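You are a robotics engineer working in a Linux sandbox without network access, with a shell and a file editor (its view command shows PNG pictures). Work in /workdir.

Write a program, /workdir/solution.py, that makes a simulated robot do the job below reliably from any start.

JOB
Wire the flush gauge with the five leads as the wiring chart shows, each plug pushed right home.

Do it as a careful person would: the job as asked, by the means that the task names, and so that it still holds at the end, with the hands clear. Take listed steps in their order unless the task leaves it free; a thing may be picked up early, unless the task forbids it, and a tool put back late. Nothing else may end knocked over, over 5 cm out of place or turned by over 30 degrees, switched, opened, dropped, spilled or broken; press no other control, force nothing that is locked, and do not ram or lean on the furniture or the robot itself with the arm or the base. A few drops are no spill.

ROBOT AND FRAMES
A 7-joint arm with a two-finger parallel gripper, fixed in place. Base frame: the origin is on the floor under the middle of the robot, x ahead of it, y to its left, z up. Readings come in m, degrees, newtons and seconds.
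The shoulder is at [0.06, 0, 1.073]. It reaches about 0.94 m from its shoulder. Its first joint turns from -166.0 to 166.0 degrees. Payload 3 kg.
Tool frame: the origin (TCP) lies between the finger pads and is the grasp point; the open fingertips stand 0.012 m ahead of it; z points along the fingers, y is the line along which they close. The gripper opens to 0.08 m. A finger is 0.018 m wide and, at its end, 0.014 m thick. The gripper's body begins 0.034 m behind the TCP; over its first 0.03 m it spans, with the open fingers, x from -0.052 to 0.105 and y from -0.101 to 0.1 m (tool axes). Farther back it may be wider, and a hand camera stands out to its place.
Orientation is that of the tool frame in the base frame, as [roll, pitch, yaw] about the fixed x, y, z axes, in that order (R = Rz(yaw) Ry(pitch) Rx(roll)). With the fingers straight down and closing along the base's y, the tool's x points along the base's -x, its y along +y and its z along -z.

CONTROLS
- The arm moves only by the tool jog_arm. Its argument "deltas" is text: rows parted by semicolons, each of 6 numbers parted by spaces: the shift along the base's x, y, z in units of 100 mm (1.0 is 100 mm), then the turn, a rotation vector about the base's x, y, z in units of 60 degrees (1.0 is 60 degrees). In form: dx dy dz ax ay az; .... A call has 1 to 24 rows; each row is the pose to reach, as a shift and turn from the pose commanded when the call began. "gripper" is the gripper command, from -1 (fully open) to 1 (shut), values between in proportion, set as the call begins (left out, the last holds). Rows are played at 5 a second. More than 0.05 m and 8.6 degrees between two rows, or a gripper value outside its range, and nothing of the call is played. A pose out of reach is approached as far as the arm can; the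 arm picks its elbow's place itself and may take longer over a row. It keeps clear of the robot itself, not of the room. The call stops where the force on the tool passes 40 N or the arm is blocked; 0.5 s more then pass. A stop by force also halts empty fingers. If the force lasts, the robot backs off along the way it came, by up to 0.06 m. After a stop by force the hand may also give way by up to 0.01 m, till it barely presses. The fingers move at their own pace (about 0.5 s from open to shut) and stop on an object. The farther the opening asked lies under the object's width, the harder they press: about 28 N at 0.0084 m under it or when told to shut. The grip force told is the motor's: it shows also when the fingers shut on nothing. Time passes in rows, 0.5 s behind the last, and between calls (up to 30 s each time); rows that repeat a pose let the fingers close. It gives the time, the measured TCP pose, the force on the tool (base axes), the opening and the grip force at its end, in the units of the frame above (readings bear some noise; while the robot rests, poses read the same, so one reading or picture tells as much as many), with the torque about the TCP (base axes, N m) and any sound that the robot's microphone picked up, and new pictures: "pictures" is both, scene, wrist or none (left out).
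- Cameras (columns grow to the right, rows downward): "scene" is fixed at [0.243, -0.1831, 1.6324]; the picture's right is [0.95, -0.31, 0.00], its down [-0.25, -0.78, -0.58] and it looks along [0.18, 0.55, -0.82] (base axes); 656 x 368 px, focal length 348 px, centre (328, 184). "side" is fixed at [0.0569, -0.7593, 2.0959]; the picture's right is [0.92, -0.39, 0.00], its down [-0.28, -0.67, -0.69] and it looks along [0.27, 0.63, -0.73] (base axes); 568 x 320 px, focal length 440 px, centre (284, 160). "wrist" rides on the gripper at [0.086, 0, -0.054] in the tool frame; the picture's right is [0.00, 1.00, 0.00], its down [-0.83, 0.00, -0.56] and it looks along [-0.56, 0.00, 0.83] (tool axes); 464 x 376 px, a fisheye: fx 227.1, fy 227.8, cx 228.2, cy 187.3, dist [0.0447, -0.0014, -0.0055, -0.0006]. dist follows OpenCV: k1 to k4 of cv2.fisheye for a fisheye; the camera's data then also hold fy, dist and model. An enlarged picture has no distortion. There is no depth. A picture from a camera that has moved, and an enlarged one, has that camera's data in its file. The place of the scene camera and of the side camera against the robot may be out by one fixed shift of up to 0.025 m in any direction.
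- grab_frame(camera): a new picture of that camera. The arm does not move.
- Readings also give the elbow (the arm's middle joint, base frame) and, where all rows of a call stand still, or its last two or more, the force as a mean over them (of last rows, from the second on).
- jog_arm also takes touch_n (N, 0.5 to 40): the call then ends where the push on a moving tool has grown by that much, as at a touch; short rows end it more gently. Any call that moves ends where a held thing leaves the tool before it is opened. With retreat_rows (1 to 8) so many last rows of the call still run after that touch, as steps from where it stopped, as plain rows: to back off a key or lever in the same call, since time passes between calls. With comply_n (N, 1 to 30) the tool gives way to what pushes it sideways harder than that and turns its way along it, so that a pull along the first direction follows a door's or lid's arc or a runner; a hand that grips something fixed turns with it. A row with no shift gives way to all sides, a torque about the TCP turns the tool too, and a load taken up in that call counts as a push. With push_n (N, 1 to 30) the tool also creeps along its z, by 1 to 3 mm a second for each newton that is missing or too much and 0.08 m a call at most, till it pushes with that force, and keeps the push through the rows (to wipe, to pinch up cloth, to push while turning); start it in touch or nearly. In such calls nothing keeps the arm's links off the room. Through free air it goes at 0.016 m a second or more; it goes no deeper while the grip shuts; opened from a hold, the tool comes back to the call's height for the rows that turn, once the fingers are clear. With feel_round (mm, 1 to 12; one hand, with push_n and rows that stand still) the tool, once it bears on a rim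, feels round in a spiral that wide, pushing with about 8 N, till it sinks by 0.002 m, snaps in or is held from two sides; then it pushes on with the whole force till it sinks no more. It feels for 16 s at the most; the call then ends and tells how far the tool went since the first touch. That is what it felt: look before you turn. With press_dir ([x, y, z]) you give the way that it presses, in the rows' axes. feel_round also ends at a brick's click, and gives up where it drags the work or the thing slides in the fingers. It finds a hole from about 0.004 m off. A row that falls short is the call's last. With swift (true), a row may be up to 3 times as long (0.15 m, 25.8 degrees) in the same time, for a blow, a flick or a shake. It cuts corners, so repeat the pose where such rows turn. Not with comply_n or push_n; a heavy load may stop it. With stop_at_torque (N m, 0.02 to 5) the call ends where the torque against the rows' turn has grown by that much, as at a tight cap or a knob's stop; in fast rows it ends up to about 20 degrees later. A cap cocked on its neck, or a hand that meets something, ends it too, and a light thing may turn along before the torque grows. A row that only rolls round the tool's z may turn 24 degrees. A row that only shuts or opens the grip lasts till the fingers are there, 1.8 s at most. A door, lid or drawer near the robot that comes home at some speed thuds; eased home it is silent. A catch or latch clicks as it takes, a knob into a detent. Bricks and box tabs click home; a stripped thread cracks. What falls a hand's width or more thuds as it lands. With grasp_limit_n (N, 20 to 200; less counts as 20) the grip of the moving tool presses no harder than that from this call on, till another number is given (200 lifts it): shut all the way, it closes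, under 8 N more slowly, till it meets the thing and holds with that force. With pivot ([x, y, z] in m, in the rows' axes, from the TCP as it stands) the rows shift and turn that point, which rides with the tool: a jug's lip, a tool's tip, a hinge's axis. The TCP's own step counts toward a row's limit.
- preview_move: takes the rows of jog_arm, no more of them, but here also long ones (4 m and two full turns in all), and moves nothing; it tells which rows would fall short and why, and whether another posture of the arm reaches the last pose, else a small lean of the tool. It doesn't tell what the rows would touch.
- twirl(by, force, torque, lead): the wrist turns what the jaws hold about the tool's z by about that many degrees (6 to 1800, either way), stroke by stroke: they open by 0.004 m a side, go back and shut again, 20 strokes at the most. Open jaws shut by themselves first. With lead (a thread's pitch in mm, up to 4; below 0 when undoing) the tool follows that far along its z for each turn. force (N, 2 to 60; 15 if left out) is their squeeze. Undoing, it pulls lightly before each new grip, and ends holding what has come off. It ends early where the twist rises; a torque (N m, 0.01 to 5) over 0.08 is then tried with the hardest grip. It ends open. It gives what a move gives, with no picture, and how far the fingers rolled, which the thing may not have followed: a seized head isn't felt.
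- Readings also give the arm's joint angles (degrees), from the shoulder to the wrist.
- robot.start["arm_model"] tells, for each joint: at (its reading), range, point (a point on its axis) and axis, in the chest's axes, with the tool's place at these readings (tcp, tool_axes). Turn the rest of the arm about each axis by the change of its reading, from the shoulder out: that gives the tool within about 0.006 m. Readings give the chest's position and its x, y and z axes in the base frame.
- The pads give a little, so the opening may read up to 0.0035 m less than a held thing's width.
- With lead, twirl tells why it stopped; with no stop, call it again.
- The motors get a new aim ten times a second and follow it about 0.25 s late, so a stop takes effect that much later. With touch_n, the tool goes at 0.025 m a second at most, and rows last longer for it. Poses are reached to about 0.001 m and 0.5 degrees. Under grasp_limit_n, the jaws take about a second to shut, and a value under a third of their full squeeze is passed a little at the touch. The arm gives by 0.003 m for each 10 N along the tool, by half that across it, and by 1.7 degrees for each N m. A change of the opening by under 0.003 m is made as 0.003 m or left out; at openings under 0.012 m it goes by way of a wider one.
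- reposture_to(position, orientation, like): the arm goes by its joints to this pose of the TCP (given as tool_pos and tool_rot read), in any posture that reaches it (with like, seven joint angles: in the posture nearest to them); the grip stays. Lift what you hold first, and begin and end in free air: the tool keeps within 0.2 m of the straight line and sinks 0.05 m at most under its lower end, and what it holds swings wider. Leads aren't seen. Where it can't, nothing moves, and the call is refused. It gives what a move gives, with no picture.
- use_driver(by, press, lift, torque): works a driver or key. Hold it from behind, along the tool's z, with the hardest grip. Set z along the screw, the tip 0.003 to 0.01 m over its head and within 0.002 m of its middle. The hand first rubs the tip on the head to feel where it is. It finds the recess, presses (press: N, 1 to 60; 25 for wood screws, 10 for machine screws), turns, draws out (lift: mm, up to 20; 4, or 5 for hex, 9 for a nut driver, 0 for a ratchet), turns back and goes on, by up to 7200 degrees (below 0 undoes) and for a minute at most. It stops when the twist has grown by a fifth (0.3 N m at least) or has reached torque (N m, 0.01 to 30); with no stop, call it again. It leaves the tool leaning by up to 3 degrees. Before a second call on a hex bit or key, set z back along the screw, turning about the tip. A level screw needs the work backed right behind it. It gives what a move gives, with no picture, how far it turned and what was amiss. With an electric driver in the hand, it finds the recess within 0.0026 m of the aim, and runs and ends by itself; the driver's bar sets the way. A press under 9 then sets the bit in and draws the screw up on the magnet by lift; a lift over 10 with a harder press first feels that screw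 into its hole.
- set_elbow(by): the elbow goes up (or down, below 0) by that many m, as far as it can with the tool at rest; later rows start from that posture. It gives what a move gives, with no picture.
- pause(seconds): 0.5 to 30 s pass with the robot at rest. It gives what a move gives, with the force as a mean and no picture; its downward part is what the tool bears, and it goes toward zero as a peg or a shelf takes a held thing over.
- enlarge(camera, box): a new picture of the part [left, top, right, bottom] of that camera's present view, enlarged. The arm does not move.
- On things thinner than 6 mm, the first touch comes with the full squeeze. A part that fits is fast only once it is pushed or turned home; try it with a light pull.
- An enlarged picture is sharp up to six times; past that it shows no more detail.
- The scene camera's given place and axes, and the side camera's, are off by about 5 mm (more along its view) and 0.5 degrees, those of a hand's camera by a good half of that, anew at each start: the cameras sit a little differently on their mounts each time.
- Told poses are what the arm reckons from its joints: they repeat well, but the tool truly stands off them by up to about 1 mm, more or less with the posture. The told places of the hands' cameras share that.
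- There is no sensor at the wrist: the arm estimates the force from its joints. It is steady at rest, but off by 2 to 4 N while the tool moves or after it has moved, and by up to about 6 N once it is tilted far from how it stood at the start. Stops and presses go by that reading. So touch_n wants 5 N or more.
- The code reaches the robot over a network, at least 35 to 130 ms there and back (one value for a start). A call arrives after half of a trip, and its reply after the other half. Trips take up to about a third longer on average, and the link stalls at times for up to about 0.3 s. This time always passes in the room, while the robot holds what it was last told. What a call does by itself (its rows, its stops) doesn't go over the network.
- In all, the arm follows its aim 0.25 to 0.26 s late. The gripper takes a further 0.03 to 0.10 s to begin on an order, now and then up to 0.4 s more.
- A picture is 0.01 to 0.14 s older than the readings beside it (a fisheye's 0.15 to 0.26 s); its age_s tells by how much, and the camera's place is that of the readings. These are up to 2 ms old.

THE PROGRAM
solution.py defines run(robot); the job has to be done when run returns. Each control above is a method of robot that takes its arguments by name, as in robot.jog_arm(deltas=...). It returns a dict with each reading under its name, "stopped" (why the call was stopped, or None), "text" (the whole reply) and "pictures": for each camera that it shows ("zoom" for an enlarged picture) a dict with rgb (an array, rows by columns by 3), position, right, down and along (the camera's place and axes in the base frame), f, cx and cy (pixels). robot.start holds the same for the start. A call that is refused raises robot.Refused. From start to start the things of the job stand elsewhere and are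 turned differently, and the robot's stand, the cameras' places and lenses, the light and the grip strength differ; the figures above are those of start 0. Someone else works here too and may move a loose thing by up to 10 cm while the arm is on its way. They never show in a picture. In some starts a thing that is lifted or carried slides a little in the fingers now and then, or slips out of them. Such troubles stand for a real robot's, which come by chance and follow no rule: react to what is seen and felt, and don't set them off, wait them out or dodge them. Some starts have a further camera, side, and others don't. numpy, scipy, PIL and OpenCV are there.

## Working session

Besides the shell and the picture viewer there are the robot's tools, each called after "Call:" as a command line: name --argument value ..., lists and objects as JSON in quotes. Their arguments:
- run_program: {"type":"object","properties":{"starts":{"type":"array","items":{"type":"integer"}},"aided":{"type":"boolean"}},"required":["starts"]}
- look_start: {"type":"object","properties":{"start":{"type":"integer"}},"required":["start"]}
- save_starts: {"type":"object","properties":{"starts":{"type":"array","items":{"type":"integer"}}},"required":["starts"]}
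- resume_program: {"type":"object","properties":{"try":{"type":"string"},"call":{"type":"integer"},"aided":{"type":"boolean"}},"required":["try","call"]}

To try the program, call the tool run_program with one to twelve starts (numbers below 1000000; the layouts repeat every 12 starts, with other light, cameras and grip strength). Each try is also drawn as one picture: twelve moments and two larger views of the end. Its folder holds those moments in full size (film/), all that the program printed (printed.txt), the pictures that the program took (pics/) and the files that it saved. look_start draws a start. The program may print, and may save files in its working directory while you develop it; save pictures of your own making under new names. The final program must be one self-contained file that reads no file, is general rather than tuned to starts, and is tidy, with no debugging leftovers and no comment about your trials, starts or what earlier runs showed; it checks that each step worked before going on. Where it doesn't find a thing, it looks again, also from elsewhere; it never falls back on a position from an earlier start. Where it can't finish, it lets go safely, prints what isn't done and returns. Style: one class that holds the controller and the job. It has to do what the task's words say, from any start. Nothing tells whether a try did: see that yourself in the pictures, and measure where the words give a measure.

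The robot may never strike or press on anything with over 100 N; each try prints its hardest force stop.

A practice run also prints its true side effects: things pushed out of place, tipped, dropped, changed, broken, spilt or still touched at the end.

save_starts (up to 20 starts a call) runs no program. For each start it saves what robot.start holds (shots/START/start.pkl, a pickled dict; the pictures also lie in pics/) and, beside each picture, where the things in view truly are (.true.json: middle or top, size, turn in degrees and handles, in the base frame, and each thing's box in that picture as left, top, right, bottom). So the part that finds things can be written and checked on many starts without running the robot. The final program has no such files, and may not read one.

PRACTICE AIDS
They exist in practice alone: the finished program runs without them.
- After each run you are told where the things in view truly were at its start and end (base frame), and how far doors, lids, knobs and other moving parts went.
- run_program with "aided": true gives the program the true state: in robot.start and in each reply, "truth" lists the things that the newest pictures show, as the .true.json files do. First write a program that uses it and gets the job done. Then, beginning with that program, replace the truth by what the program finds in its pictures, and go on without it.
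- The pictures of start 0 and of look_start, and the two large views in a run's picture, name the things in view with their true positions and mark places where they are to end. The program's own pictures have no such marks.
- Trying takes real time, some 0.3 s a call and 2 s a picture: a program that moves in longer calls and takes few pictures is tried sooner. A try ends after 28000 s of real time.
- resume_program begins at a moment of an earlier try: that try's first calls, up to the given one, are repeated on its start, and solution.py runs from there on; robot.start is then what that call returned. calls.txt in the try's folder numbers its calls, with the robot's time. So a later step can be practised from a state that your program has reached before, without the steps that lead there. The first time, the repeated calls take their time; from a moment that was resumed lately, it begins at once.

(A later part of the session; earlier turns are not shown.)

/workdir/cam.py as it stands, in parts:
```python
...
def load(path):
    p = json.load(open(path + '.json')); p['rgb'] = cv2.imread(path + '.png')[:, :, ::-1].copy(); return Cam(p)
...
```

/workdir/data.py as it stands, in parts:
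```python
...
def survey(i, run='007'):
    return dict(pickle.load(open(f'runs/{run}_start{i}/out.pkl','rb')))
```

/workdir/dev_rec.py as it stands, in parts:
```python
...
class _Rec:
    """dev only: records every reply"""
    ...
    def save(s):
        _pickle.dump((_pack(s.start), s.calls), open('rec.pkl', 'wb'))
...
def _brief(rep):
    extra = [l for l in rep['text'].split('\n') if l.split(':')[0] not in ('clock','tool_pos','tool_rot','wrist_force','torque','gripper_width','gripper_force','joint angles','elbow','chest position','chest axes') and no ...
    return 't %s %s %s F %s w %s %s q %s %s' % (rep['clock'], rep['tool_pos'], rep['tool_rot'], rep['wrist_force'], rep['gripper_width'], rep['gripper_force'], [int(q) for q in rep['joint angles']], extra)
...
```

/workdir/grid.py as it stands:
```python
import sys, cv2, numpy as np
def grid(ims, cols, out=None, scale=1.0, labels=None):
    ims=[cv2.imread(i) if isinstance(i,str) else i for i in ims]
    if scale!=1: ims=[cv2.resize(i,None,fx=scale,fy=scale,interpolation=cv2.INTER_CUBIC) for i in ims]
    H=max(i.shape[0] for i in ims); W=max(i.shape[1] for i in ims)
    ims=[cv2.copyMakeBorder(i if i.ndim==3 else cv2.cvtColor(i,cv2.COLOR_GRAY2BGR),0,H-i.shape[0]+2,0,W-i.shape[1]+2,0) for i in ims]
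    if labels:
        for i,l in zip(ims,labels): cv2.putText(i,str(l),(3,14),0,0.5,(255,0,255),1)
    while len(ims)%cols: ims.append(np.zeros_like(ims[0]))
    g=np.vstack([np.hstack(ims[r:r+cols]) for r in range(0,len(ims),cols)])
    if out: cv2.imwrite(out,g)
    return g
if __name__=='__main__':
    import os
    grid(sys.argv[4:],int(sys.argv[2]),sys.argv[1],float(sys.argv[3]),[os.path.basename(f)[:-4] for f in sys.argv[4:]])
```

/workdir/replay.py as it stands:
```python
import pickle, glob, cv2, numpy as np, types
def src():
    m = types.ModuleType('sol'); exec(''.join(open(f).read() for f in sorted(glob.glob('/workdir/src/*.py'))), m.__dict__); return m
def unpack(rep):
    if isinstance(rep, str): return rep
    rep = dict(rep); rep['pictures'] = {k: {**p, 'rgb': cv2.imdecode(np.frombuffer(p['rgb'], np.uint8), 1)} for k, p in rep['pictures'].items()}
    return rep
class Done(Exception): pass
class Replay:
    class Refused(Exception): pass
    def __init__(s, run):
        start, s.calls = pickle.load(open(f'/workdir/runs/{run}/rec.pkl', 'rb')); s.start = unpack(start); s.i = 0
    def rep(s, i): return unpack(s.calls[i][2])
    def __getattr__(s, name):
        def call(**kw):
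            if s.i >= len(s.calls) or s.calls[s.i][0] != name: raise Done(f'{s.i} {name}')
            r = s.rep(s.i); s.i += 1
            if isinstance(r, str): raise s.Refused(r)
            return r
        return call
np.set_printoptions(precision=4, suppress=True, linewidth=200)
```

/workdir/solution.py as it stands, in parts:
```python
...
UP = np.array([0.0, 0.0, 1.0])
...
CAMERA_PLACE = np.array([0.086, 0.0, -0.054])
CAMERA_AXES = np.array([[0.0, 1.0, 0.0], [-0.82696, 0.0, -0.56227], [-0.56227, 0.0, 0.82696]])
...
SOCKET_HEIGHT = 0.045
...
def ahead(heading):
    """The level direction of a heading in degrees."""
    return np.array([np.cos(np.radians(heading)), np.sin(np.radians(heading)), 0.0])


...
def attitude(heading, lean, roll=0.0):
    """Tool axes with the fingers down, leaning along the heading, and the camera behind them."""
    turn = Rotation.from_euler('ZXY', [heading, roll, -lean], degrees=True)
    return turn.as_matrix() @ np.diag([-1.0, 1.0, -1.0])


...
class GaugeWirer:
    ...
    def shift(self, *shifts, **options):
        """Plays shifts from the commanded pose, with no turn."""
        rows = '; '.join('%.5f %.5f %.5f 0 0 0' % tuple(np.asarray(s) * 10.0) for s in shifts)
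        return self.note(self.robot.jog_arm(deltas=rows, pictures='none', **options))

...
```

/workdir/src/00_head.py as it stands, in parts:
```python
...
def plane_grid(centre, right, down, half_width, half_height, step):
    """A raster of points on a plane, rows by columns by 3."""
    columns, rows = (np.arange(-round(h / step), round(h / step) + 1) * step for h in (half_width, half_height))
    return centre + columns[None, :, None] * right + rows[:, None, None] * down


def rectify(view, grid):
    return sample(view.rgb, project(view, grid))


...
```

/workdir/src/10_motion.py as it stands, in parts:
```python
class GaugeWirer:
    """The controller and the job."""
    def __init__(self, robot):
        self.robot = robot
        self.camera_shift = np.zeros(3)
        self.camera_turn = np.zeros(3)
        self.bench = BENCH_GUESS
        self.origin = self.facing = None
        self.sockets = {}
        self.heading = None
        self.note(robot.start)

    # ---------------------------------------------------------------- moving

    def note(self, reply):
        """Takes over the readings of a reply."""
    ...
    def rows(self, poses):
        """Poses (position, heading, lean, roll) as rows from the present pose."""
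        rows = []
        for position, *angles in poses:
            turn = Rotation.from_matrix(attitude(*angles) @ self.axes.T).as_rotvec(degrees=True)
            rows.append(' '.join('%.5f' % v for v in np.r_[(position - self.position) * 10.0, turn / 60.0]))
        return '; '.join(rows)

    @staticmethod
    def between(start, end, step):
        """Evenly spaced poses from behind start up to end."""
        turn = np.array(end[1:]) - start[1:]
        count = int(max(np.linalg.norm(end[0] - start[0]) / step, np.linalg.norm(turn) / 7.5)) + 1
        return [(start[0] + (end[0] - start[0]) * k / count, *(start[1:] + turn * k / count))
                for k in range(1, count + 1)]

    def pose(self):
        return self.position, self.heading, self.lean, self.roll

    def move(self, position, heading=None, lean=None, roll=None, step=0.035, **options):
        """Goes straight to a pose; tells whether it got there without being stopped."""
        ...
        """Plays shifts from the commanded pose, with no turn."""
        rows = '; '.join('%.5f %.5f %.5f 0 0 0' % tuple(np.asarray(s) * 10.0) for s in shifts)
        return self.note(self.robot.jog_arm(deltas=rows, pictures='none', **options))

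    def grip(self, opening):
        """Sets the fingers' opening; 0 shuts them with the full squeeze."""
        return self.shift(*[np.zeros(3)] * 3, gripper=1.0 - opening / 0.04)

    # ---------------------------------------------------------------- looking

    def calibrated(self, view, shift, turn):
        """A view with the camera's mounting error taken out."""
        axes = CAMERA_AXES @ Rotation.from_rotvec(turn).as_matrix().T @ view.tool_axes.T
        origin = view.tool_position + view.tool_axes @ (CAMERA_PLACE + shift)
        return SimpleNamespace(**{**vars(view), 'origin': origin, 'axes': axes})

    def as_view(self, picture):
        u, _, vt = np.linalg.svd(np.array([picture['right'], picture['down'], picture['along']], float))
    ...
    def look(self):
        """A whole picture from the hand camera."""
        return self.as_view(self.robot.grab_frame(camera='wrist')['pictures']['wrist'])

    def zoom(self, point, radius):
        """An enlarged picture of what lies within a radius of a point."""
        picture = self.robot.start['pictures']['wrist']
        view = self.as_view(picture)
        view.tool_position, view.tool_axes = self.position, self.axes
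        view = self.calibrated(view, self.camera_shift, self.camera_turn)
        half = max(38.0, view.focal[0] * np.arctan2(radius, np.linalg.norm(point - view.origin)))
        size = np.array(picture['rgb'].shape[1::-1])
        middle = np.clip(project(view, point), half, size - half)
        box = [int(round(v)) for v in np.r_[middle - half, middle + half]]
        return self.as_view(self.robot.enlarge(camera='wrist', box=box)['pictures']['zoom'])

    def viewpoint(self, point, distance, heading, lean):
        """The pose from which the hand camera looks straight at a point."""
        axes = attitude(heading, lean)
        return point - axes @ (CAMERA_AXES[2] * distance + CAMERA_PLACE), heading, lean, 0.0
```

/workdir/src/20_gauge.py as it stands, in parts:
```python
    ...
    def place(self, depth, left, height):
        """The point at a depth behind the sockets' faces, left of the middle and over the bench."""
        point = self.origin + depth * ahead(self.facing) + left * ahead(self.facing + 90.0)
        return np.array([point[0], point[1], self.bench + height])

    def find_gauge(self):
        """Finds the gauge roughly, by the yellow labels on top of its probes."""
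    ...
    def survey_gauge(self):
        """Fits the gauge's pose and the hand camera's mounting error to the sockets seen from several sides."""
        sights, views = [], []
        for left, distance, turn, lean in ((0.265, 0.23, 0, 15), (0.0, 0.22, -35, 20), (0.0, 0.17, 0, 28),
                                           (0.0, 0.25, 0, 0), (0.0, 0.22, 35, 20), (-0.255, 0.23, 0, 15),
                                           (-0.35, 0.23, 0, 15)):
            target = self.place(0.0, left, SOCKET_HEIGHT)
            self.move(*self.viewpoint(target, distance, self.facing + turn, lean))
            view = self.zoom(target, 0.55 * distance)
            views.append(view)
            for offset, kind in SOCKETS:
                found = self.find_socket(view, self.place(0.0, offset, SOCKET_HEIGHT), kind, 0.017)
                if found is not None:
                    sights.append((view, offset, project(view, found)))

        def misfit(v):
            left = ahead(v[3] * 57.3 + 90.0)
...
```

```bash
cd /workdir && cat > showtruth.py <<'E'
import json,glob
def plugs(i):
    seen={}
    for f in sorted(glob.glob(f'/workdir/shots/{i}/pics/*.true.json')):
        for t in json.load(open(f))['things']:
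            if 'plug' in t['name']: seen[(t['name'].split()[0],tuple(t['centre']))]=t
    return [(k[0],k[1],(t['yaw']+90+180)%360-180,t['tilt']) for k,t in sorted(seen.items())]
if __name__=='__main__':
  for i in range(12):
    print(i, ' | '.join('%s %.3f %.3f %.3f %d %d'%(c[:3],*p,h,t) for c,p,h,t in plugs(i)))
E
python3 showtruth.py
cat > t_over.py <<'E'
from replay import *; from data import survey; from grid import grid
m=src()
ims=[]
for i in range(12):
    d=survey(i)
    w=m.GaugeWirer.__new__(m.GaugeWirer); w.camera_shift=w.camera_turn=np.zeros(3)
    g=m.plane_grid(np.array([0.47,0.32,0.747]),np.array([0,-1.,0]),np.array([-1.,0,0]),0.6,0.27,0.002)
    acc=0;ws=0
    for tag in ('overR','overM','overL'):
        p=d[tag]; p=p['pictures']['wrist'] if 'pictures' in p else p
        v=w.as_view(p); im=m.rectify(v,g)
        wt=np.exp(-((g[...,1]-v.origin[1])/0.07)**2)+1e-30; wt=np.where(np.isnan(im[...,0]),0,wt)
        acc=acc+np.nan_to_num(im)*wt[...,None]; ws=ws+wt
    ims.append((acc/(ws[...,None]+1e-40))[...,::-1].clip(0,255).astype(np.uint8).copy())
grid(ims,3,'v/a.png',1,list(range(12)))
E
python3 t_over.py
```

```text
0 bla 0.423 0.066 0.746 -108 90 | bla 0.530 0.645 0.746 83 90 | blu 0.448 0.538 0.747 87 90 | blu 0.512 -0.042 0.747 -86 90 | gre 0.451 -0.038 0.747 -89 90 | gre 0.536 0.540 0.747 81 90 | red 0.246 0.052 0.747 -92 90 | red 0.265 0.643 0.747 88 90 | yel 0.321 0.721 0.747 91 90 | yel 0.327 0.130 0.747 -90 90
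1 bla 0.534 0.051 0.746 -94 90 | bla 0.578 0.641 0.746 86 90 | blu 0.468 0.488 0.747 96 90 | blu 0.526 -0.101 0.747 -84 90 | gre 0.410 0.659 0.747 93 90 | gre 0.444 0.068 0.747 -87 90 | red 0.304 0.050 0.747 -96 90 | red 0.355 0.637 0.747 85 90 | yel 0.304 0.705 0.747 97 90 | yel 0.387 0.121 0.747 -82 90
2 bla 0.499 0.476 0.746 98 90 | bla 0.581 -0.109 0.746 -82 90 | blu 0.543 0.060 0.748 -93 89 | blu 0.574 0.651 0.747 87 90 | gre 0.425 0.552 0.747 98 90 | gre 0.511 -0.033 0.747 -82 90 | red 0.317 0.182 0.747 -90 90 | red 0.319 0.774 0.747 90 90 | yel 0.358 0.575 0.747 90 90 | yel 0.360 -0.017 0.747 -90 90
3 bla 0.584 -0.214 0.746 -91 90 | bla 0.593 0.377 0.746 89 90 | blu 0.538 -0.090 0.747 -94 90 | blu 0.578 0.501 0.747 86 90 | gre 0.466 0.414 0.748 88 88 | gre 0.487 -0.172 0.747 -85 90 | red 0.358 0.490 0.747 91 90 | red 0.364 -0.101 0.747 -90 90 | yel 0.424 0.568 0.747 96 90 | yel 0.491 -0.008 0.747 -66 90
4 bla 0.443 0.063 0.746 -97 90 | bla 0.514 0.645 0.746 87 90 | blu 0.396 -0.011 0.747 -91 90 | blu 0.403 0.580 0.747 89 90 | gre 0.337 -0.152 0.747 -95 90 | gre 0.385 0.438 0.747 86 90 | red 0.291 0.695 0.747 100 90 | red 0.384 0.111 0.747 -84 90 | yel 0.398 0.716 0.747 100 90 | yel 0.500 0.133 0.747 -83 90
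5 bla 0.470 0.670 0.746 92 90 | bla 0.490 0.080 0.747 -88 89 | blu 0.510 0.583 0.747 78 90 | blu 0.555 0.000 0.747 -85 90 | gre 0.441 -0.095 0.747 -102 90 | gre 0.564 0.469 0.747 57 90 | red 0.337 0.573 0.747 92 90 | red 0.360 -0.018 0.747 -88 90 | yel 0.395 0.200 0.747 -90 90 | yel 0.397 0.791 0.747 90 90
6 bla 0.505 0.455 0.746 102 90 | bla 0.518 -0.131 0.746 -94 90 | blu 0.573 -0.025 0.747 -90 90 | blu 0.573 0.566 0.747 90 90 | gre 0.392 -0.102 0.747 -93 90 | gre 0.425 0.488 0.747 87 90 | red 0.305 0.076 0.747 -101 90 | red 0.414 0.657 0.747 79 90 | yel 0.315 0.512 0.747 121 90 | yel 0.338 -0.068 0.747 -95 90
7 bla 0.474 0.504 0.746 95 90 | bla 0.523 -0.085 0.746 -85 90 | blu 0.438 0.406 0.747 94 90 | blu 0.483 -0.184 0.747 -86 90 | gre 0.303 -0.075 0.747 -97 90 | gre 0.385 0.511 0.748 81 89 | red 0.253 0.584 0.747 91 90 | red 0.267 -0.008 0.747 -89 90 | yel 0.357 0.601 0.747 98 90 | yel 0.443 0.016 0.747 -82 90
8 bla 0.511 -0.032 0.746 -93 90 | bla 0.538 0.558 0.746 87 90 | blu 0.412 0.525 0.747 93 90 | blu 0.445 -0.065 0.747 -87 90 | gre 0.367 0.082 0.747 -92 90 | gre 0.386 0.673 0.747 88 90 | red 0.259 0.193 0.747 -101 90 | red 0.340 0.773 0.747 75 90 | yel 0.292 0.687 0.747 90 90 | yel 0.315 0.102 0.747 -90 90
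9 bla 0.489 0.387 0.746 91 90 | bla 0.497 -0.201 0.746 -89 90 | blu 0.395 0.477 0.747 90 90 | blu 0.400 -0.114 0.747 -90 90 | gre 0.407 0.565 0.747 101 90 | gre 0.523 -0.012 0.747 -76 90 | red 0.273 -0.098 0.747 -92 90 | red 0.290 0.494 0.747 88 90 | yel 0.333 0.054 0.747 -96 90 | yel 0.390 0.643 0.747 84 90
10 bla 0.525 0.113 0.746 -91 90 | bla 0.537 0.704 0.746 91 90 | blu 0.430 0.049 0.747 -92 90 | blu 0.524 0.629 0.747 84 90 | gre 0.439 -0.098 0.747 -95 90 | gre 0.480 0.484 0.747 67 90 | red 0.246 0.099 0.747 -91 90 | red 0.258 0.690 0.747 89 90 | yel 0.371 0.781 0.747 -87 90 | yel 0.525 0.225 0.747 88 90
11 bla 0.530 -0.136 0.746 -99 90 | bla 0.618 0.443 0.746 83 90 | blu 0.463 0.539 0.751 119 92 | blu 0.622 -0.025 0.747 -81 90 | gre 0.451 0.034 0.747 -96 90 | gre 0.512 0.622 0.747 85 90 | red 0.376 0.084 0.747 -92 90 | red 0.467 0.665 0.747 84 90 | yel 0.423 0.179 0.747 -111 90 | yel 0.430 0.745 0.747 83 90
```

View /workdir/v/a.png

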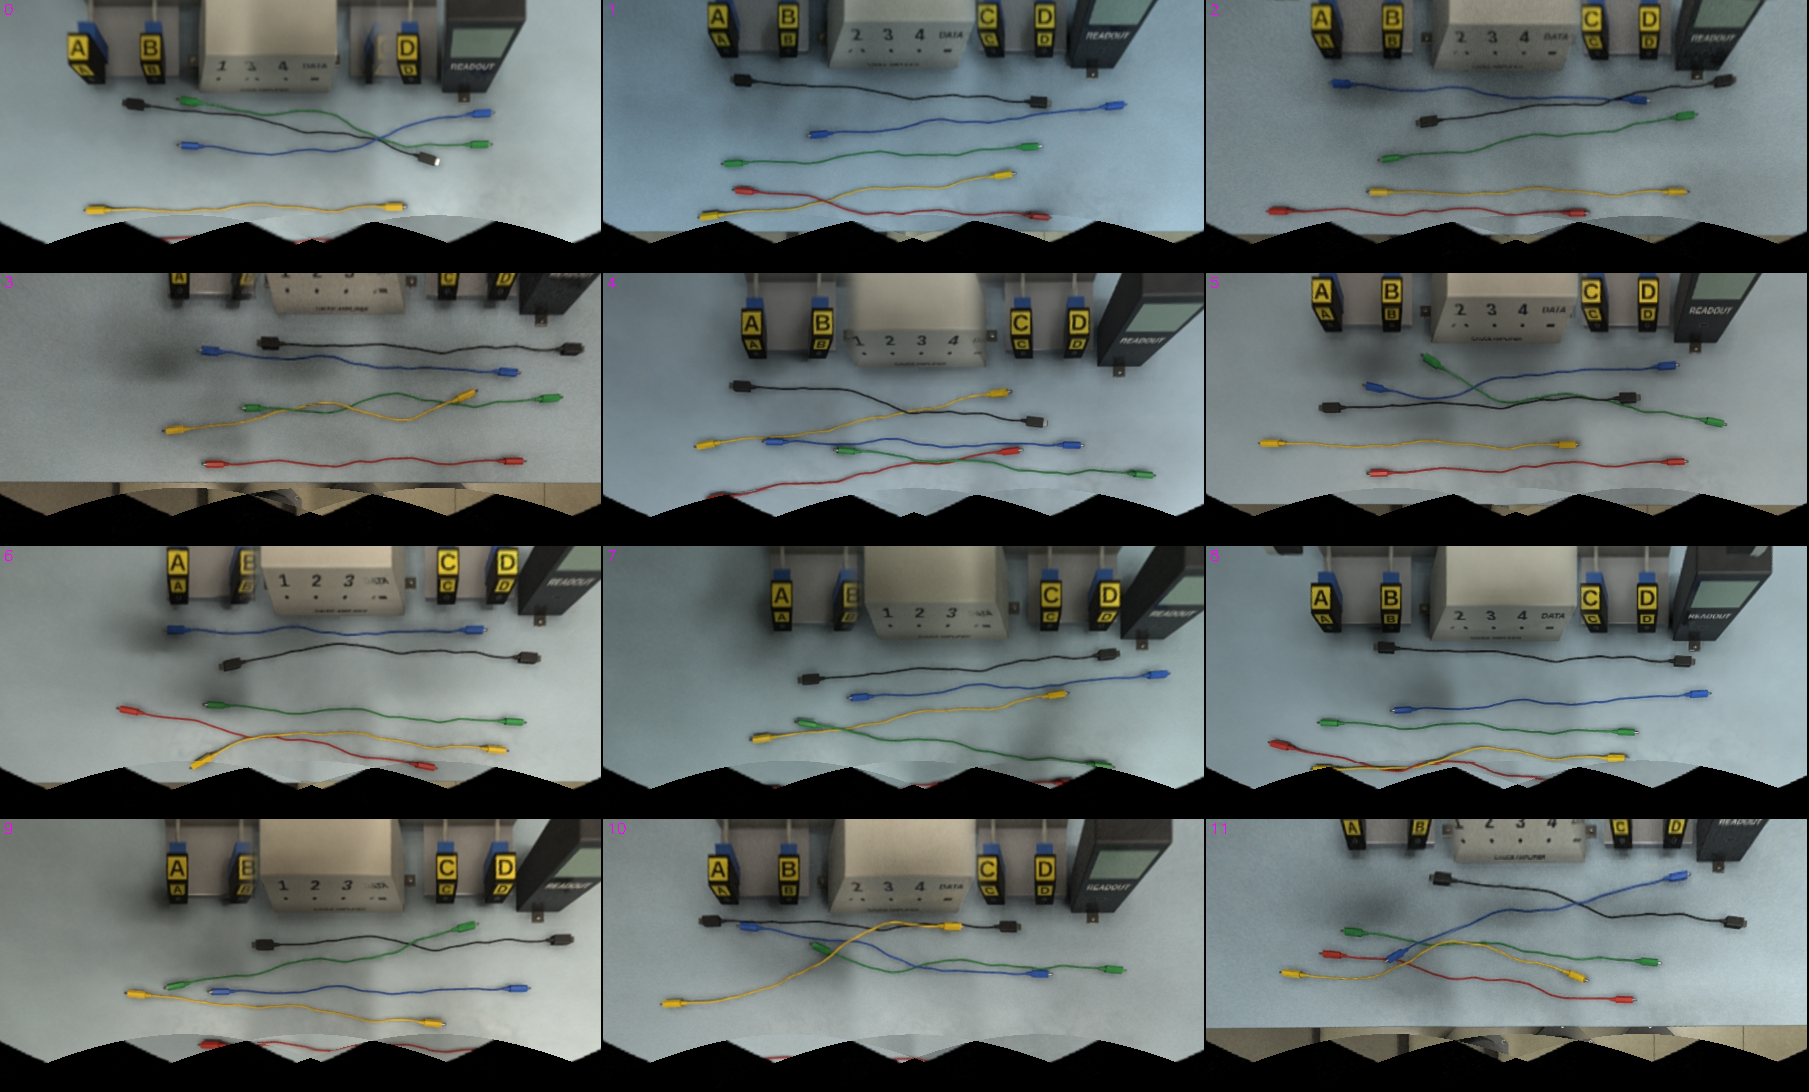

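```bash
cd /workdir && cat runs/010_start0/printed.txt | cut -c1-200; cat runs/010_start0/calls.txt | tail -5; ls -la --time-style=full-iso runs/010_start0 | head; grep -n "" runs/005_start0/calls.txt | cut -c1-150 | tail -30
```

```text
None [0.3798 0.6553 0.935 ] [0.555  0.6029 0.7864]
None [0.3797 0.6553 0.9353] [0.555  0.6033 0.7879]
None [0.3797 0.6553 0.9355] [0.555  0.6029 0.7874]
None [0.3796 0.6553 0.9354] [0.555  0.6029 0.7872]
None [0.4083 0.4926 0.9135] [0.555  0.3933 0.7881]
None [0.4082 0.4927 0.9134] [0.555  0.3931 0.7882]
None [0.4082 0.4926 0.9134] [0.555  0.393  0.7883]
None [0.4082 0.4926 0.9134] [0.555  0.393  0.7883]
None [0.4041 0.3897 0.864 ] [0.555  0.3931 0.7872]
None [0.4041 0.3898 0.864 ] [0.555  0.3934 0.7871]
None [0.4041 0.3899 0.8641] [0.555  0.3933 0.787 ]
None [0.4041 0.3899 0.8641] [0.555  0.3933 0.7871]
20 15.8 s pause
21 15.8 s enlarge
22 16.9 s pause
23 17.0 s enlarge
24 18.1 s pause
total 4616
drwxr-xr-x  4 agent agent    4096 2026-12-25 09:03:17.787515082 +0000 .
drwxr-xr-x 27 agent agent    4096 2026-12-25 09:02:38.983515082 +0000 ..
-rw-r--r--  1 agent agent     394 1970-01-01 00:00:00.000000000 +0000 calls.txt
drwxr-xr-x  2 agent agent    4096 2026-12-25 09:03:17.755515082 +0000 film
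-rw-r--r--  1 agent agent 1054279 1970-01-01 00:00:00.000000000 +0000 film.png
drwxr-xr-x  2 agent agent    4096 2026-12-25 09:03:09.505375599 +0000 pics
-rw-r--r--  1 agent agent     612 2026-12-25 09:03:09.535515082 +0000 printed.txt
-rw-r--r--  1 agent agent 3621975 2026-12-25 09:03:10.435515082 +0000 rec.pkl
-rw-r--r--  1 agent agent   16562 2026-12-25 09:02:38.989480106 +0000 solution.py
1:1 2.4 s jog_arm
2:2 8.1 s jog_arm
3:3 10.3 s jog_arm
4:4 10.3 s enlarge
5:5 12.1 s jog_arm
6:6 12.2 s grab_frame
7:7 12.3 s enlarge
8:8 14.5 s jog_arm
9:9 14.5 s enlarge
10:10 18.1 s jog_arm
11:11 18.2 s enlarge
12:12 19.6 s jog_arm
13:13 19.7 s enlarge
14:14 22.3 s jog_arm
15:15 22.4 s enlarge
```

```bash
cd /workdir && python3 - <<'E'
import re
s=open('src/10_motion.py').read()
s=s.replace('''    # ---------------------------------------------------------------- looking
''','''    def settle(self, seconds=1.5):
        """Lets the arm come to rest."""
        return self.note(self.robot.pause(seconds=seconds))

    # ---------------------------------------------------------------- looking
''')
s=s.replace('''    def viewpoint(self, point, distance, heading, lean):
        """The pose from which the hand camera looks straight at a point."""
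        axes = attitude(heading, lean)
        return point - axes @ (CAMERA_AXES[2] * distance + CAMERA_PLACE), heading, lean, 0.0''','''    @staticmethod
    def viewpoint(point, distance, heading, lean, roll=0.0):
        """The pose from which the hand camera looks straight at a point."""
        axes = attitude(heading, lean, roll)
        return point - axes @ (CAMERA_AXES[2] * distance + CAMERA_PLACE), heading, lean, roll''')
open('src/10_motion.py','w').write(s)
s=open('src/20_gauge.py').read()
s=s.replace('''        for left, distance, turn, lean in ((0.265, 0.23, 0, 15), (0.0, 0.22, -35, 20), (0.0, 0.17, 0, 28),
                                           (0.0, 0.25, 0, 0), (0.0, 0.22, 35, 20), (-0.255, 0.23, 0, 15),
                                           (-0.35, 0.23, 0, 15)):
            target = self.place(0.0, left, SOCKET_HEIGHT)
            self.move(*self.viewpoint(target, distance, self.facing + turn, lean))
''','''        for left, distance, turn, lean, roll in (
                (0.265, 0.22, 0, 15, 0), (0.05, 0.21, -35, 15, 22), (0.025, 0.17, 0, 25, 0), (0.0, 0.23, 0, -5, 0),
                (0.0, 0.21, 35, 15, -22), (-0.255, 0.22, 0, 15, 0), (-0.35, 0.22, 0, 15, 0)):
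            target = self.place(0.0, left, SOCKET_HEIGHT)
            self.move(*self.viewpoint(target, distance, self.facing + turn, lean, roll))
            self.settle()
''')
open('src/20_gauge.py','w').write(s)
E
cat > exp.py <<'E'

def run(robot):
    robot = _Rec(robot)
    try:
        w = GaugeWirer(robot); w.find_gauge(); print(w.origin, w.facing)
        w.survey_gauge(); print('STATE', list(w.origin), w.facing, list(w.camera_shift), list(w.camera_turn))
        w.move([0.35,0.2,0.9], -45, 20, 0)
        p = np.array([0.327, 0.130, 0.7553]) - 0.001*ahead(-90)
        w.move(p + 0.06*UP, -90, 20, 0, gripper=1-0.0325/0.04)
        w.move(p, step=0.01); w.settle(1.0); print(_brief(w.reply))
        print(_brief(w.grip(0)))
        w.zoom(w.position, 0.02)
        w.move(p + 0.08*UP)
        s = w.place(0, 0.10, SOCKET_HEIGHT)
        w.move(s + np.array([-0.07, 0, 0.06]), 0, 20, 0)
        w.move(s + np.array([-0.04, 0, 0.0083]), 0, 20, 0, step=0.01); w.settle(); print(_brief(w.reply))
        w.zoom(w.position, 0.02)
        print(len(robot.calls))
    finally:
        robot.save()
E
cat src/*.py dev_rec.py exp.py > solution.py
```

```text
(no output)
```

Call:
run_program --starts '[0]' --aided true

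```text
start 0: the program ran to its end; ended at 51 s after 34 calls; force stops 0; side effects: fg yellow lead b is still touched; picture: runs/011_start0/film.png
truly, at the start (base frame, m): red lead middle [0.256, 0.347, 0.743]; red plug middle [0.265, 0.643, 0.747], turned -2.0 degrees; red plug middle [0.246, 0.052, 0.747], turned 178.0 degrees; yellow lead middle [0.323, 0.425, 0.743]; yellow plug middle [0.321, 0.721, 0.747], turned 1.0 degrees; yellow plug middle [0.327, 0.13, 0.747], turned -180.0 degrees; green lead middle [0.491, 0.25, 0.743]; green plug middle [0.536, 0.54, 0.747], turned -9.0 degrees; green plug middle [0.451, -0.038, 0.747], turned -179.0 degrees; blue lead middle [0.459, 0.246, 0.743]; blue plug middle [0.448, 0.538, 0.747], turned -3.0 degrees; blue plug middle [0.512, -0.042, 0.747], turned -176.0 degrees; black lead middle [0.489, 0.352, 0.743]; black plug middle [0.53, 0.645, 0.746], turned -7.0 degrees; black plug middle [0.423, 0.066, 0.746], turned 162.0 degrees
truly, at the end (base frame, m): red lead middle [0.255, 0.348, 0.743]; red plug middle [0.265, 0.643, 0.747], turned -2.0 degrees; red plug middle [0.245, 0.052, 0.748], turned 178.0 degrees; yellow lead middle [0.33, 0.563, 0.75]; yellow plug middle [0.516, 0.49, 0.785], turned -90.0 degrees; green lead middle [0.491, 0.25, 0.743]; green plug middle [0.536, 0.54, 0.747], turned -9.0 degrees; green plug middle [0.451, -0.038, 0.747], turned -179.0 degrees; blue lead middle [0.459, 0.246, 0.743]; blue plug middle [0.448, 0.538, 0.747], turned -3.0 degrees; blue plug middle [0.512, -0.042, 0.747], turned -176.0 degrees; black lead middle [0.489, 0.352, 0.743]; black plug middle [0.53, 0.645, 0.746], turned -7.0 degrees; black plug middle [0.423, 0.066, 0.746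], turned 162.0 degrees; wiring chart middle [0.861, 0.437, 0.946], turned -86.0 degrees
[0.5551 0.392  0.    ] -0.19213053141857053
STATE [np.float64(0.553954193776174), np.float64(0.3905444859294879), np.float64(0.7846418648758949)] 0.06029636039534056 [np.float64(0.0008059393713202205), np.float64(-0.0024065524466054034), np.float64(0.003906691001500999)] [np.float64(0.0008175594280980728), np.float64(-0.0009945132864092666), np.float64(0.0014566855697827046)]
t 40.9 [0.3275, 0.1313, 0.7556] [-179.7, 20.1, 90.1] F [0.7, 0.0, 1.8] w 0.0328 0.0 q [-82, -29, 132, 162, 34, 16, 106] ['mean force: [0.86, -0.02, 1.75]']
t 42.2 [0.3275, 0.1313, 0.7556] [-179.7, 20.1, 90.1] F [0.8, 0.1, 1.7] w 0.0139 27.6 q [-82, -29, 132, 162, 34, 16, 106] ['mean force: [0.89, -0.03, 1.73]']
t 51.1 [0.5143, 0.4902, 0.7926] [179.8, 19.9, -180.0] F [-1.4, 0.3, 0.3] w 0.0139 28.4 q [-95, -49, 144, 107, 26, 21, 38] ['mean force: [-1.41, 0.44, 0.19]']
34
```

```bash
cd /workdir && cat > exp.py <<'E'

def run(robot):
    robot = _Rec(robot)
    try:
        w = GaugeWirer(robot); w.origin=np.array([0.55395,0.39054,0.78464]); w.facing=0.06; w.bench=0.73964
        w.camera_shift=np.array([0.0008,-0.0024,0.0039]); w.camera_turn=np.array([0.0008,-0.001,0.00146])
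        w.note(robot.pause(seconds=0.5))
        w.shift([0.010,0,0],[0.010,0,0]); print(_brief(w.reply))
        for k in range(16):
            w.shift([0.0015,0,0],[0.0015,0,0],[0.0015,0,0]); print(_brief(w.reply))
            if k%4==3: w.zoom(w.position, 0.025)
            if w.reply['wrist_force'][0] < -22: break
        w.zoom(w.position, 0.025)
        for k in range(8):
            w.shift([-0.0015,0,0],[-0.0015,0,0],[-0.0015,0,0]); print(_brief(w.reply))
            if w.reply['wrist_force'][0] > 4: break
        w.grip(0.03); w.shift([0,0,0.03]); w.zoom(w.place(-0.02,0.1,0.045), 0.04)
    finally:
        robot.save()
E
cat src/*.py dev_rec.py exp.py > solution.py
```

```text
(no output)
```

Call:
resume_program --try "011_start0" --call 34 --aided true

```text
start 0: the program crashed; ended at 58 s after 6 calls; force stops 0; side effects: fg yellow lead b is still touched; picture: runs/012_start0/film.png
truly, at the start (base frame, m): red lead middle [0.256, 0.347, 0.743]; red plug middle [0.265, 0.643, 0.747], turned -2.0 degrees; red plug middle [0.246, 0.052, 0.747], turned 178.0 degrees; yellow lead middle [0.323, 0.425, 0.743]; yellow plug middle [0.321, 0.721, 0.747], turned 1.0 degrees; yellow plug middle [0.327, 0.13, 0.747], turned -180.0 degrees; green lead middle [0.491, 0.25, 0.743]; green plug middle [0.536, 0.54, 0.747], turned -9.0 degrees; green plug middle [0.451, -0.038, 0.747], turned -179.0 degrees; blue lead middle [0.459, 0.246, 0.743]; blue plug middle [0.448, 0.538, 0.747], turned -3.0 degrees; blue plug middle [0.512, -0.042, 0.747], turned -176.0 degrees; black lead middle [0.489, 0.352, 0.743]; black plug middle [0.53, 0.645, 0.746], turned -7.0 degrees; black plug middle [0.423, 0.066, 0.746], turned 162.0 degrees
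truly, at the end (base frame, m): red lead middle [0.255, 0.348, 0.743]; red plug middle [0.265, 0.643, 0.747], turned -2.0 degrees; red plug middle [0.245, 0.052, 0.748], turned 178.0 degrees; yellow lead middle [0.335, 0.565, 0.75]; yellow plug middle [0.53, 0.49, 0.785], turned -90.0 degrees; green lead middle [0.491, 0.25, 0.743]; green plug middle [0.536, 0.54, 0.747], turned -9.0 degrees; green plug middle [0.451, -0.038, 0.747], turned -179.0 degrees; blue lead middle [0.459, 0.246, 0.743]; blue plug middle [0.448, 0.538, 0.747], turned -3.0 degrees; blue plug middle [0.512, -0.042, 0.747], turned -176.0 degrees; black lead middle [0.489, 0.352, 0.743]; black plug middle [0.53, 0.645, 0.746], turned -7.0 degrees; black plug middle [0.423, 0.066, 0.746], turned 162.0 degrees; wiring chart middle [0.861, 0.437, 0.946], turned -86.0 degrees
t 53.2 [0.5239, 0.4902, 0.7928] [179.7, 19.9, 180.0] F [-0.3, 0.8, -1.3] w 0.0139 27.9 q [-96, -50, 144, 105, 26, 21, 37] []
t 54.4 [0.5253, 0.4899, 0.7926] [179.8, 19.9, 180.0] F [-0.9, 1.1, -1.3] w 0.0139 28.4 q [-96, -50, 144, 105, 26, 21, 37] ['mean force: [-0.88, 1.12, -1.32]']
t 55.6 [0.5263, 0.4904, 0.7925] [179.7, 19.8, 180.0] F [-2.9, 1.4, -1.3] w 0.0139 27.6 q [-96, -50, 144, 105, 26, 21, 37] ['mean force: [-2.54, 0.98, -1.08]']
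t 56.8 [0.5274, 0.4905, 0.7928] [179.8, 19.8, 180.0] F [-4.7, 1.2, -1.2] w 0.0139 27.8 q [-97, -50, 144, 105, 26, 21, 37] ['mean force: [-4.69, 0.77, -1.04]']
t 57.9 [0.5283, 0.4906, 0.7926] [179.8, 19.7, 179.9] F [-6.8, -0.5, -0.6] w 0.0139 27.9 q [-97, -50, 144, 105, 26, 22, 37] ['mean force: [-6.94, -0.4, -0.55]']
Traceback (most recent call last):
  File "solution.py", line 333, in run
    if k%4==3: w.zoom(w.position, 0.025)
               ~~~~~~^^^^^^^^^^^^^^^^^^^
  File "solution.py", line 199, in zoom
    picture = self.robot.start['pictures']['wrist']
              ~~~~~~~~~~~~~~~~~~~~~~~~~~~~^^^^^^^^^
KeyError: 'wrist'
```

```bash
cd /workdir && python3 - <<'E'
s=open('src/10_motion.py').read()
s=s.replace('''        picture = self.robot.start['pictures']['wrist']
        view = self.as_view(picture)
        view.tool_position, view.tool_axes = self.position, self.axes
        view = self.calibrated(view, self.camera_shift, self.camera_turn)
''','''        view = self.present_view()
''')
s=s.replace("size = np.array(picture['rgb'].shape[1::-1])","size = np.array(view.rgb.shape[1::-1])")
s=s.replace('''    def zoom(self, point, radius):''','''    def present_view(self):
        """The hand camera's geometry at the present pose."""
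        view = SimpleNamespace(**{**vars(self.lens), 'tool_position': self.position, 'tool_axes': self.axes})
        return self.calibrated(view, self.camera_shift, self.camera_turn)

    def zoom(self, point, radius):''')
s=s.replace('''        self.note(robot.start)
''','''        self.note(robot.start)
        self.lens = self.look()
''')
open('src/10_motion.py','w').write(s)
E
cat src/*.py dev_rec.py exp.py > solution.py
```

```text
(no output)
```

Call:
resume_program --try "011_start0" --call 34 --aided true

```text
start 0: the program ran to its end; ended at 80 s after 30 calls; force stops 0; side effects: none; picture: runs/013_start0/film.png
truly, at the start (base frame, m): red lead middle [0.256, 0.347, 0.743]; red plug middle [0.265, 0.643, 0.747], turned -2.0 degrees; red plug middle [0.246, 0.052, 0.747], turned 178.0 degrees; yellow lead middle [0.323, 0.425, 0.743]; yellow plug middle [0.321, 0.721, 0.747], turned 1.0 degrees; yellow plug middle [0.327, 0.13, 0.747], turned -180.0 degrees; green lead middle [0.491, 0.25, 0.743]; green plug middle [0.536, 0.54, 0.747], turned -9.0 degrees; green plug middle [0.451, -0.038, 0.747], turned -179.0 degrees; blue lead middle [0.459, 0.246, 0.743]; blue plug middle [0.448, 0.538, 0.747], turned -3.0 degrees; blue plug middle [0.512, -0.042, 0.747], turned -176.0 degrees; black lead middle [0.489, 0.352, 0.743]; black plug middle [0.53, 0.645, 0.746], turned -7.0 degrees; black plug middle [0.423, 0.066, 0.746], turned 162.0 degrees
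truly, at the end (base frame, m): red lead middle [0.255, 0.348, 0.743]; red plug middle [0.265, 0.643, 0.747], turned -2.0 degrees; red plug middle [0.245, 0.052, 0.748], turned 178.0 degrees; yellow lead middle [0.338, 0.566, 0.75]; yellow plug middle [0.536, 0.49, 0.785], turned -90.0 degrees; green lead middle [0.491, 0.25, 0.743]; green plug middle [0.536, 0.54, 0.747], turned -9.0 degrees; green plug middle [0.451, -0.038, 0.747], turned -179.0 degrees; blue lead middle [0.459, 0.246, 0.743]; blue plug middle [0.448, 0.538, 0.747], turned -3.0 degrees; blue plug middle [0.512, -0.042, 0.747], turned -176.0 degrees; black lead middle [0.489, 0.352, 0.743]; black plug middle [0.53, 0.645, 0.746], turned -7.0 degrees; black plug middle [0.423, 0.066, 0.746], turned 162.0 degrees; wiring chart middle [0.861, 0.437, 0.946], turned -86.0 degrees
97, -50, 144, 104, 26, 22, 37] ['mean force: [-8.18, -0.46, -0.74]']
t 60.4 [0.5297, 0.4907, 0.7928] [-179.9, 19.9, -180.0] F [-9.7, -1.6, 0.0] w 0.0139 28.2 q [-96, -50, 144, 104, 26, 22, 37] ['mean force: [-9.83, -1.62, 0.1]']
t 61.6 [0.5302, 0.4904, 0.7926] [-179.9, 19.9, -180.0] F [-12.2, -2.0, 0.8] w 0.0139 28.4 q [-97, -50, 144, 104, 26, 22, 37] ['mean force: [-12.04, -1.9, 0.78]']
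t 62.8 [0.5309, 0.4905, 0.7927] [-179.8, 19.9, -180.0] F [-14.8, -3.8, 1.9] w 0.0139 27.8 q [-97, -51, 144, 104, 26, 22, 37] ['mean force: [-14.8, -3.73, 1.76]']
t 64.1 [0.5346, 0.4904, 0.7927] [-179.9, 20.0, 180.0] F [-9.1, -0.1, 1.0] w 0.0139 28.3 q [-97, -51, 144, 103, 26, 22, 37] ['mean force: [-9.02, -0.03, 0.98]', 'heard: snap']
t 65.2 [0.5351, 0.4904, 0.7927] [-179.9, 19.9, -179.9] F [-11.4, 0.1, 1.8] w 0.0139 28.0 q [-97, -51, 144, 103, 26, 22, 36] ['mean force: [-11.32, -0.02, 1.74]']
t 66.4 [0.5351, 0.4904, 0.7927] [-179.9, 19.8, -179.9] F [-14.7, -0.4, 2.1] w 0.0139 27.9 q [-97, -51, 144, 103, 26, 22, 36] ['mean force: [-14.65, -0.42, 2.23]']
t 67.6 [0.5351, 0.4904, 0.7928] [-179.8, 19.7, -179.9] F [-18.4, -2.9, 3.2] w 0.0139 28.0 q [-97, -51, 144, 103, 26, 23, 36] ['mean force: [-18.41, -2.9, 3.17]']
t 68.8 [0.5353, 0.4903, 0.7928] [-179.7, 19.6, -179.8] F [-22.8, -3.3, 3.7] w 0.0139 28.1 q [-97, -51, 144, 103, 26, 23, 36] ['mean force: [-22.8, -3.24, 3.82]']
t 70.1 [0.5353, 0.4903, 0.7928] [-179.8, 19.6, -179.8] F [-20.7, -3.2, 3.3] w 0.0139 27.7 q [-97, -51, 144, 103, 26, 23, 36] ['mean force: [-20.71, -3.07, 3.41]']
t 71.2 [0.5353, 0.4904, 0.7928] [-179.8, 19.7, -179.9] F [-16.4, -2.9, 3.0] w 0.0139 27.8 q [-97, -51, 144, 103, 26, 23, 36] ['mean force: [-16.29, -2.82, 2.79]']
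t 72.4 [0.5353, 0.4903, 0.7927] [-179.9, 19.8, -179.9] F [-12.4, -0.5, 1.9] w 0.0139 28.0 q [-97, -51, 144, 103, 26, 22, 36] ['mean force: [-12.49, -0.34, 1.85]']
t 73.6 [0.5352, 0.4903, 0.7927] [-179.9, 19.9, -179.9] F [-8.2, -0.4, 1.3] w 0.0139 28.0 q [-97, -51, 144, 103, 26, 22, 36] ['mean force: [-8.22, -0.14, 1.22]']
t 74.8 [0.5352, 0.4902, 0.7927] [-180.0, 20.0, -179.9] F [-4.4, 2.3, 0.1] w 0.0139 27.9 q [-97, -51, 144, 103, 26, 22, 36] ['mean force: [-4.45, 2.21, 0.24]']
t 75.9 [0.5351, 0.4903, 0.7926] [180.0, 20.1, -180.0] F [1.4, 1.6, 0.0] w 0.0139 27.8 q [-97, -51, 144, 104, 26, 22, 36] ['mean force: [0.6, 1.98, -0.41]']
t 77.1 [0.5351, 0.4902, 0.7926] [179.9, 20.3, -180.0] F [5.3, 3.8, -1.1] w 0.0139 28.3 q [-97, -51, 144, 104, 26, 22, 36] ['mean force: [5.18, 3.83, -1.26]']
```

```bash
cd /workdir; ls runs/013_start0/pics runs/011_start0/pics | head -60; python3 grid.py v/a.png 4 1 $(ls runs/011_start0/pics/*zoom*.png | tail -2) $(ls runs/013_start0/pics/*.png | tail -6)
```

```text
runs/011_start0/pics:
000_scene.json
000_scene.png
000_side.json
000_side.png
000_wrist.json
000_wrist.png
002_wrist.json
002_wrist.png
006_zoom.json
006_zoom.png
010_zoom.json
010_zoom.png
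013_zoom.json
013_zoom.png
017_zoom.json
017_zoom.png
021_zoom.json
021_zoom.png
024_zoom.json
024_zoom.png
028_zoom.json
028_zoom.png
035_zoom.json
035_zoom.png
042_zoom.json
042_zoom.png

runs/013_start0/pics:
044_zoom.json
044_zoom.png
045_wrist.json
045_wrist.png
053_zoom.json
053_zoom.png
059_zoom.json
059_zoom.png
064_zoom.json
064_zoom.png
067_zoom.json
067_zoom.png
078_zoom.json
078_zoom.png
```

View /workdir/v/a.png

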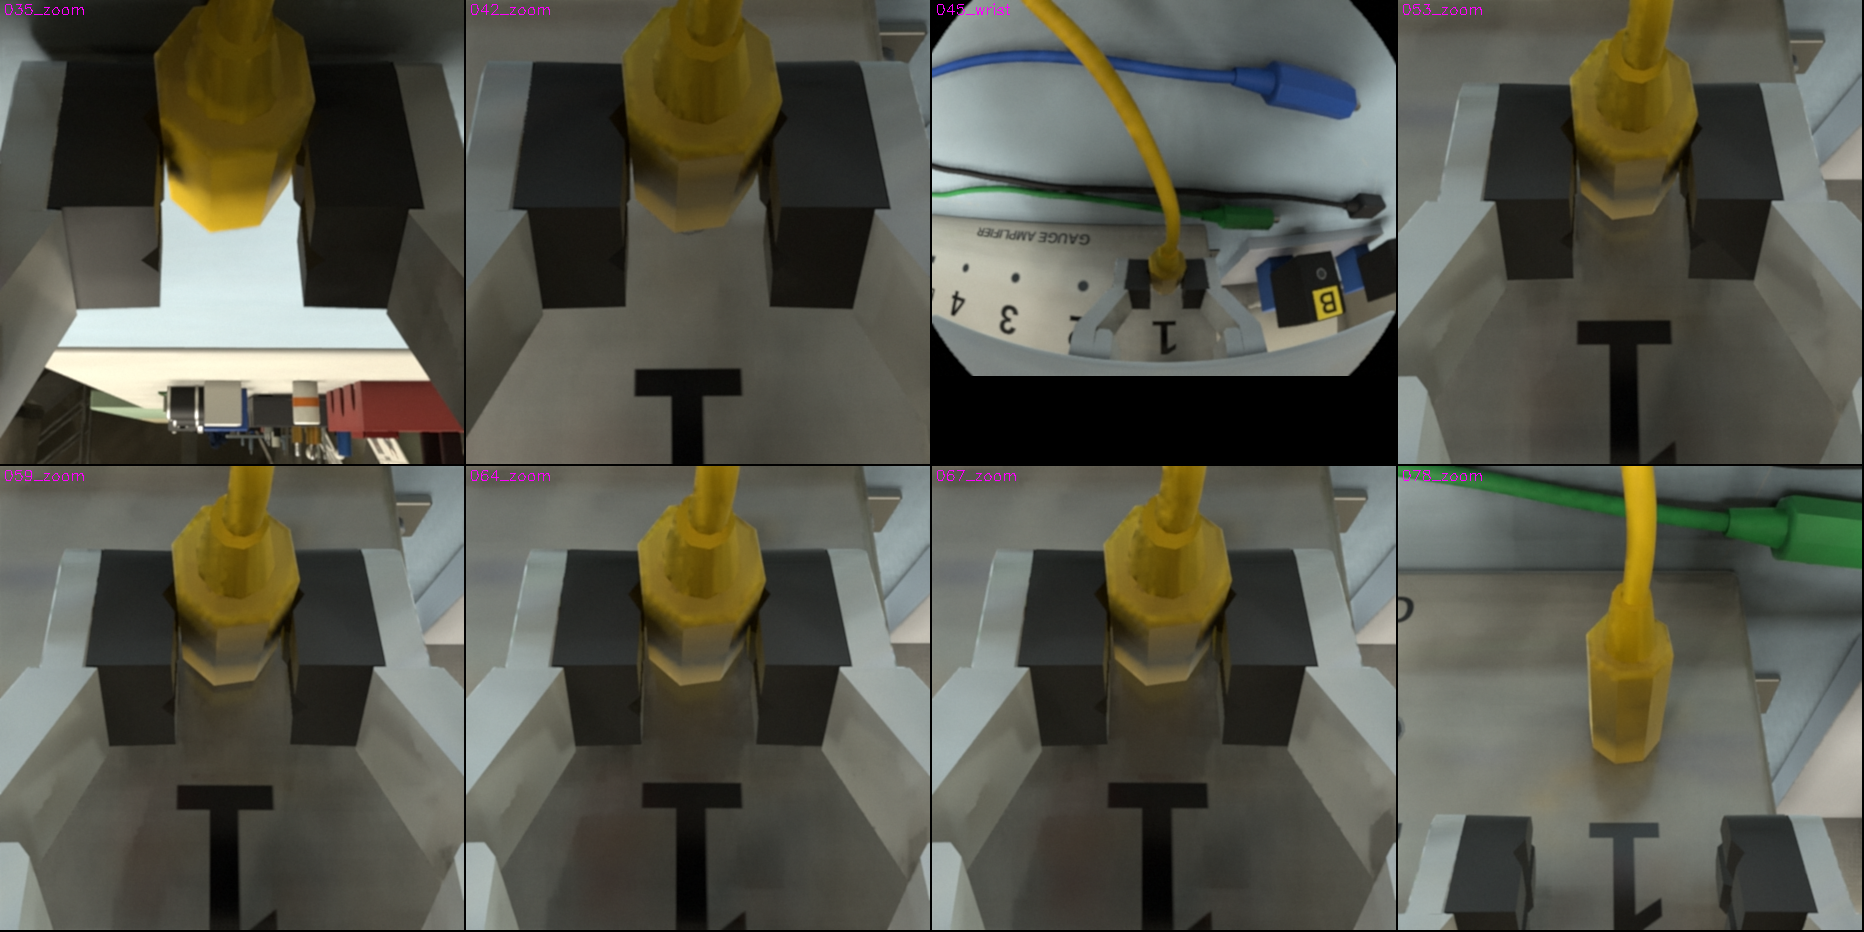

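```bash
cd /workdir && cat > exp.py <<'E'

def run(robot):
    robot = _Rec(robot)
    try:
        w = GaugeWirer(robot); w.origin=np.array([0.55395,0.39054,0.78464]); w.facing=0.06; w.bench=0.73964
        w.camera_shift=np.array([0.0008,-0.0024,0.0039]); w.camera_turn=np.array([0.0008,-0.001,0.00146])
        w.note(robot.pause(seconds=0.5))
        base=np.array([0.521,0.4903,0.7927])
        def b(): r=w.reply; return '%s F %s %s %s'%(r['tool_pos'],r['wrist_force'],r['stopped'],[l for l in r['text'].split('\n') if 'heard' in l or 'fe' in l])
        for dy,dz in ((0,0),(1,0),(2,0),(3,0),(4,0),(0,1),(0,2),(0,3),(0,-1),(0,-2),(0,-3)):
            w.move(base+np.array([0,dy,dz])*0.001,0,20,0); w.settle(0.5)
            w.shift(*[[0.002*k,0,0] for k in (1,2,3,4,5,5.5,5.5,5.5)]); print(dy,dz,b())
            w.shift([-0.011,0,0],[-0.011,0,0])
        w.zoom(w.position, 0.02)
        w.move(base+np.array([0,0.003,0.003]),0,20,0); w.settle(0.5)
        w.shift(*[[0,0,0]]*5, push_n=20, feel_round=6, press_dir=[1,0,0]); print(w.reply['clock'], b())
        w.zoom(w.position, 0.02)
    finally:
        robot.save()
E
cat src/*.py dev_rec.py exp.py > solution.py
```

```text
(no output)
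```

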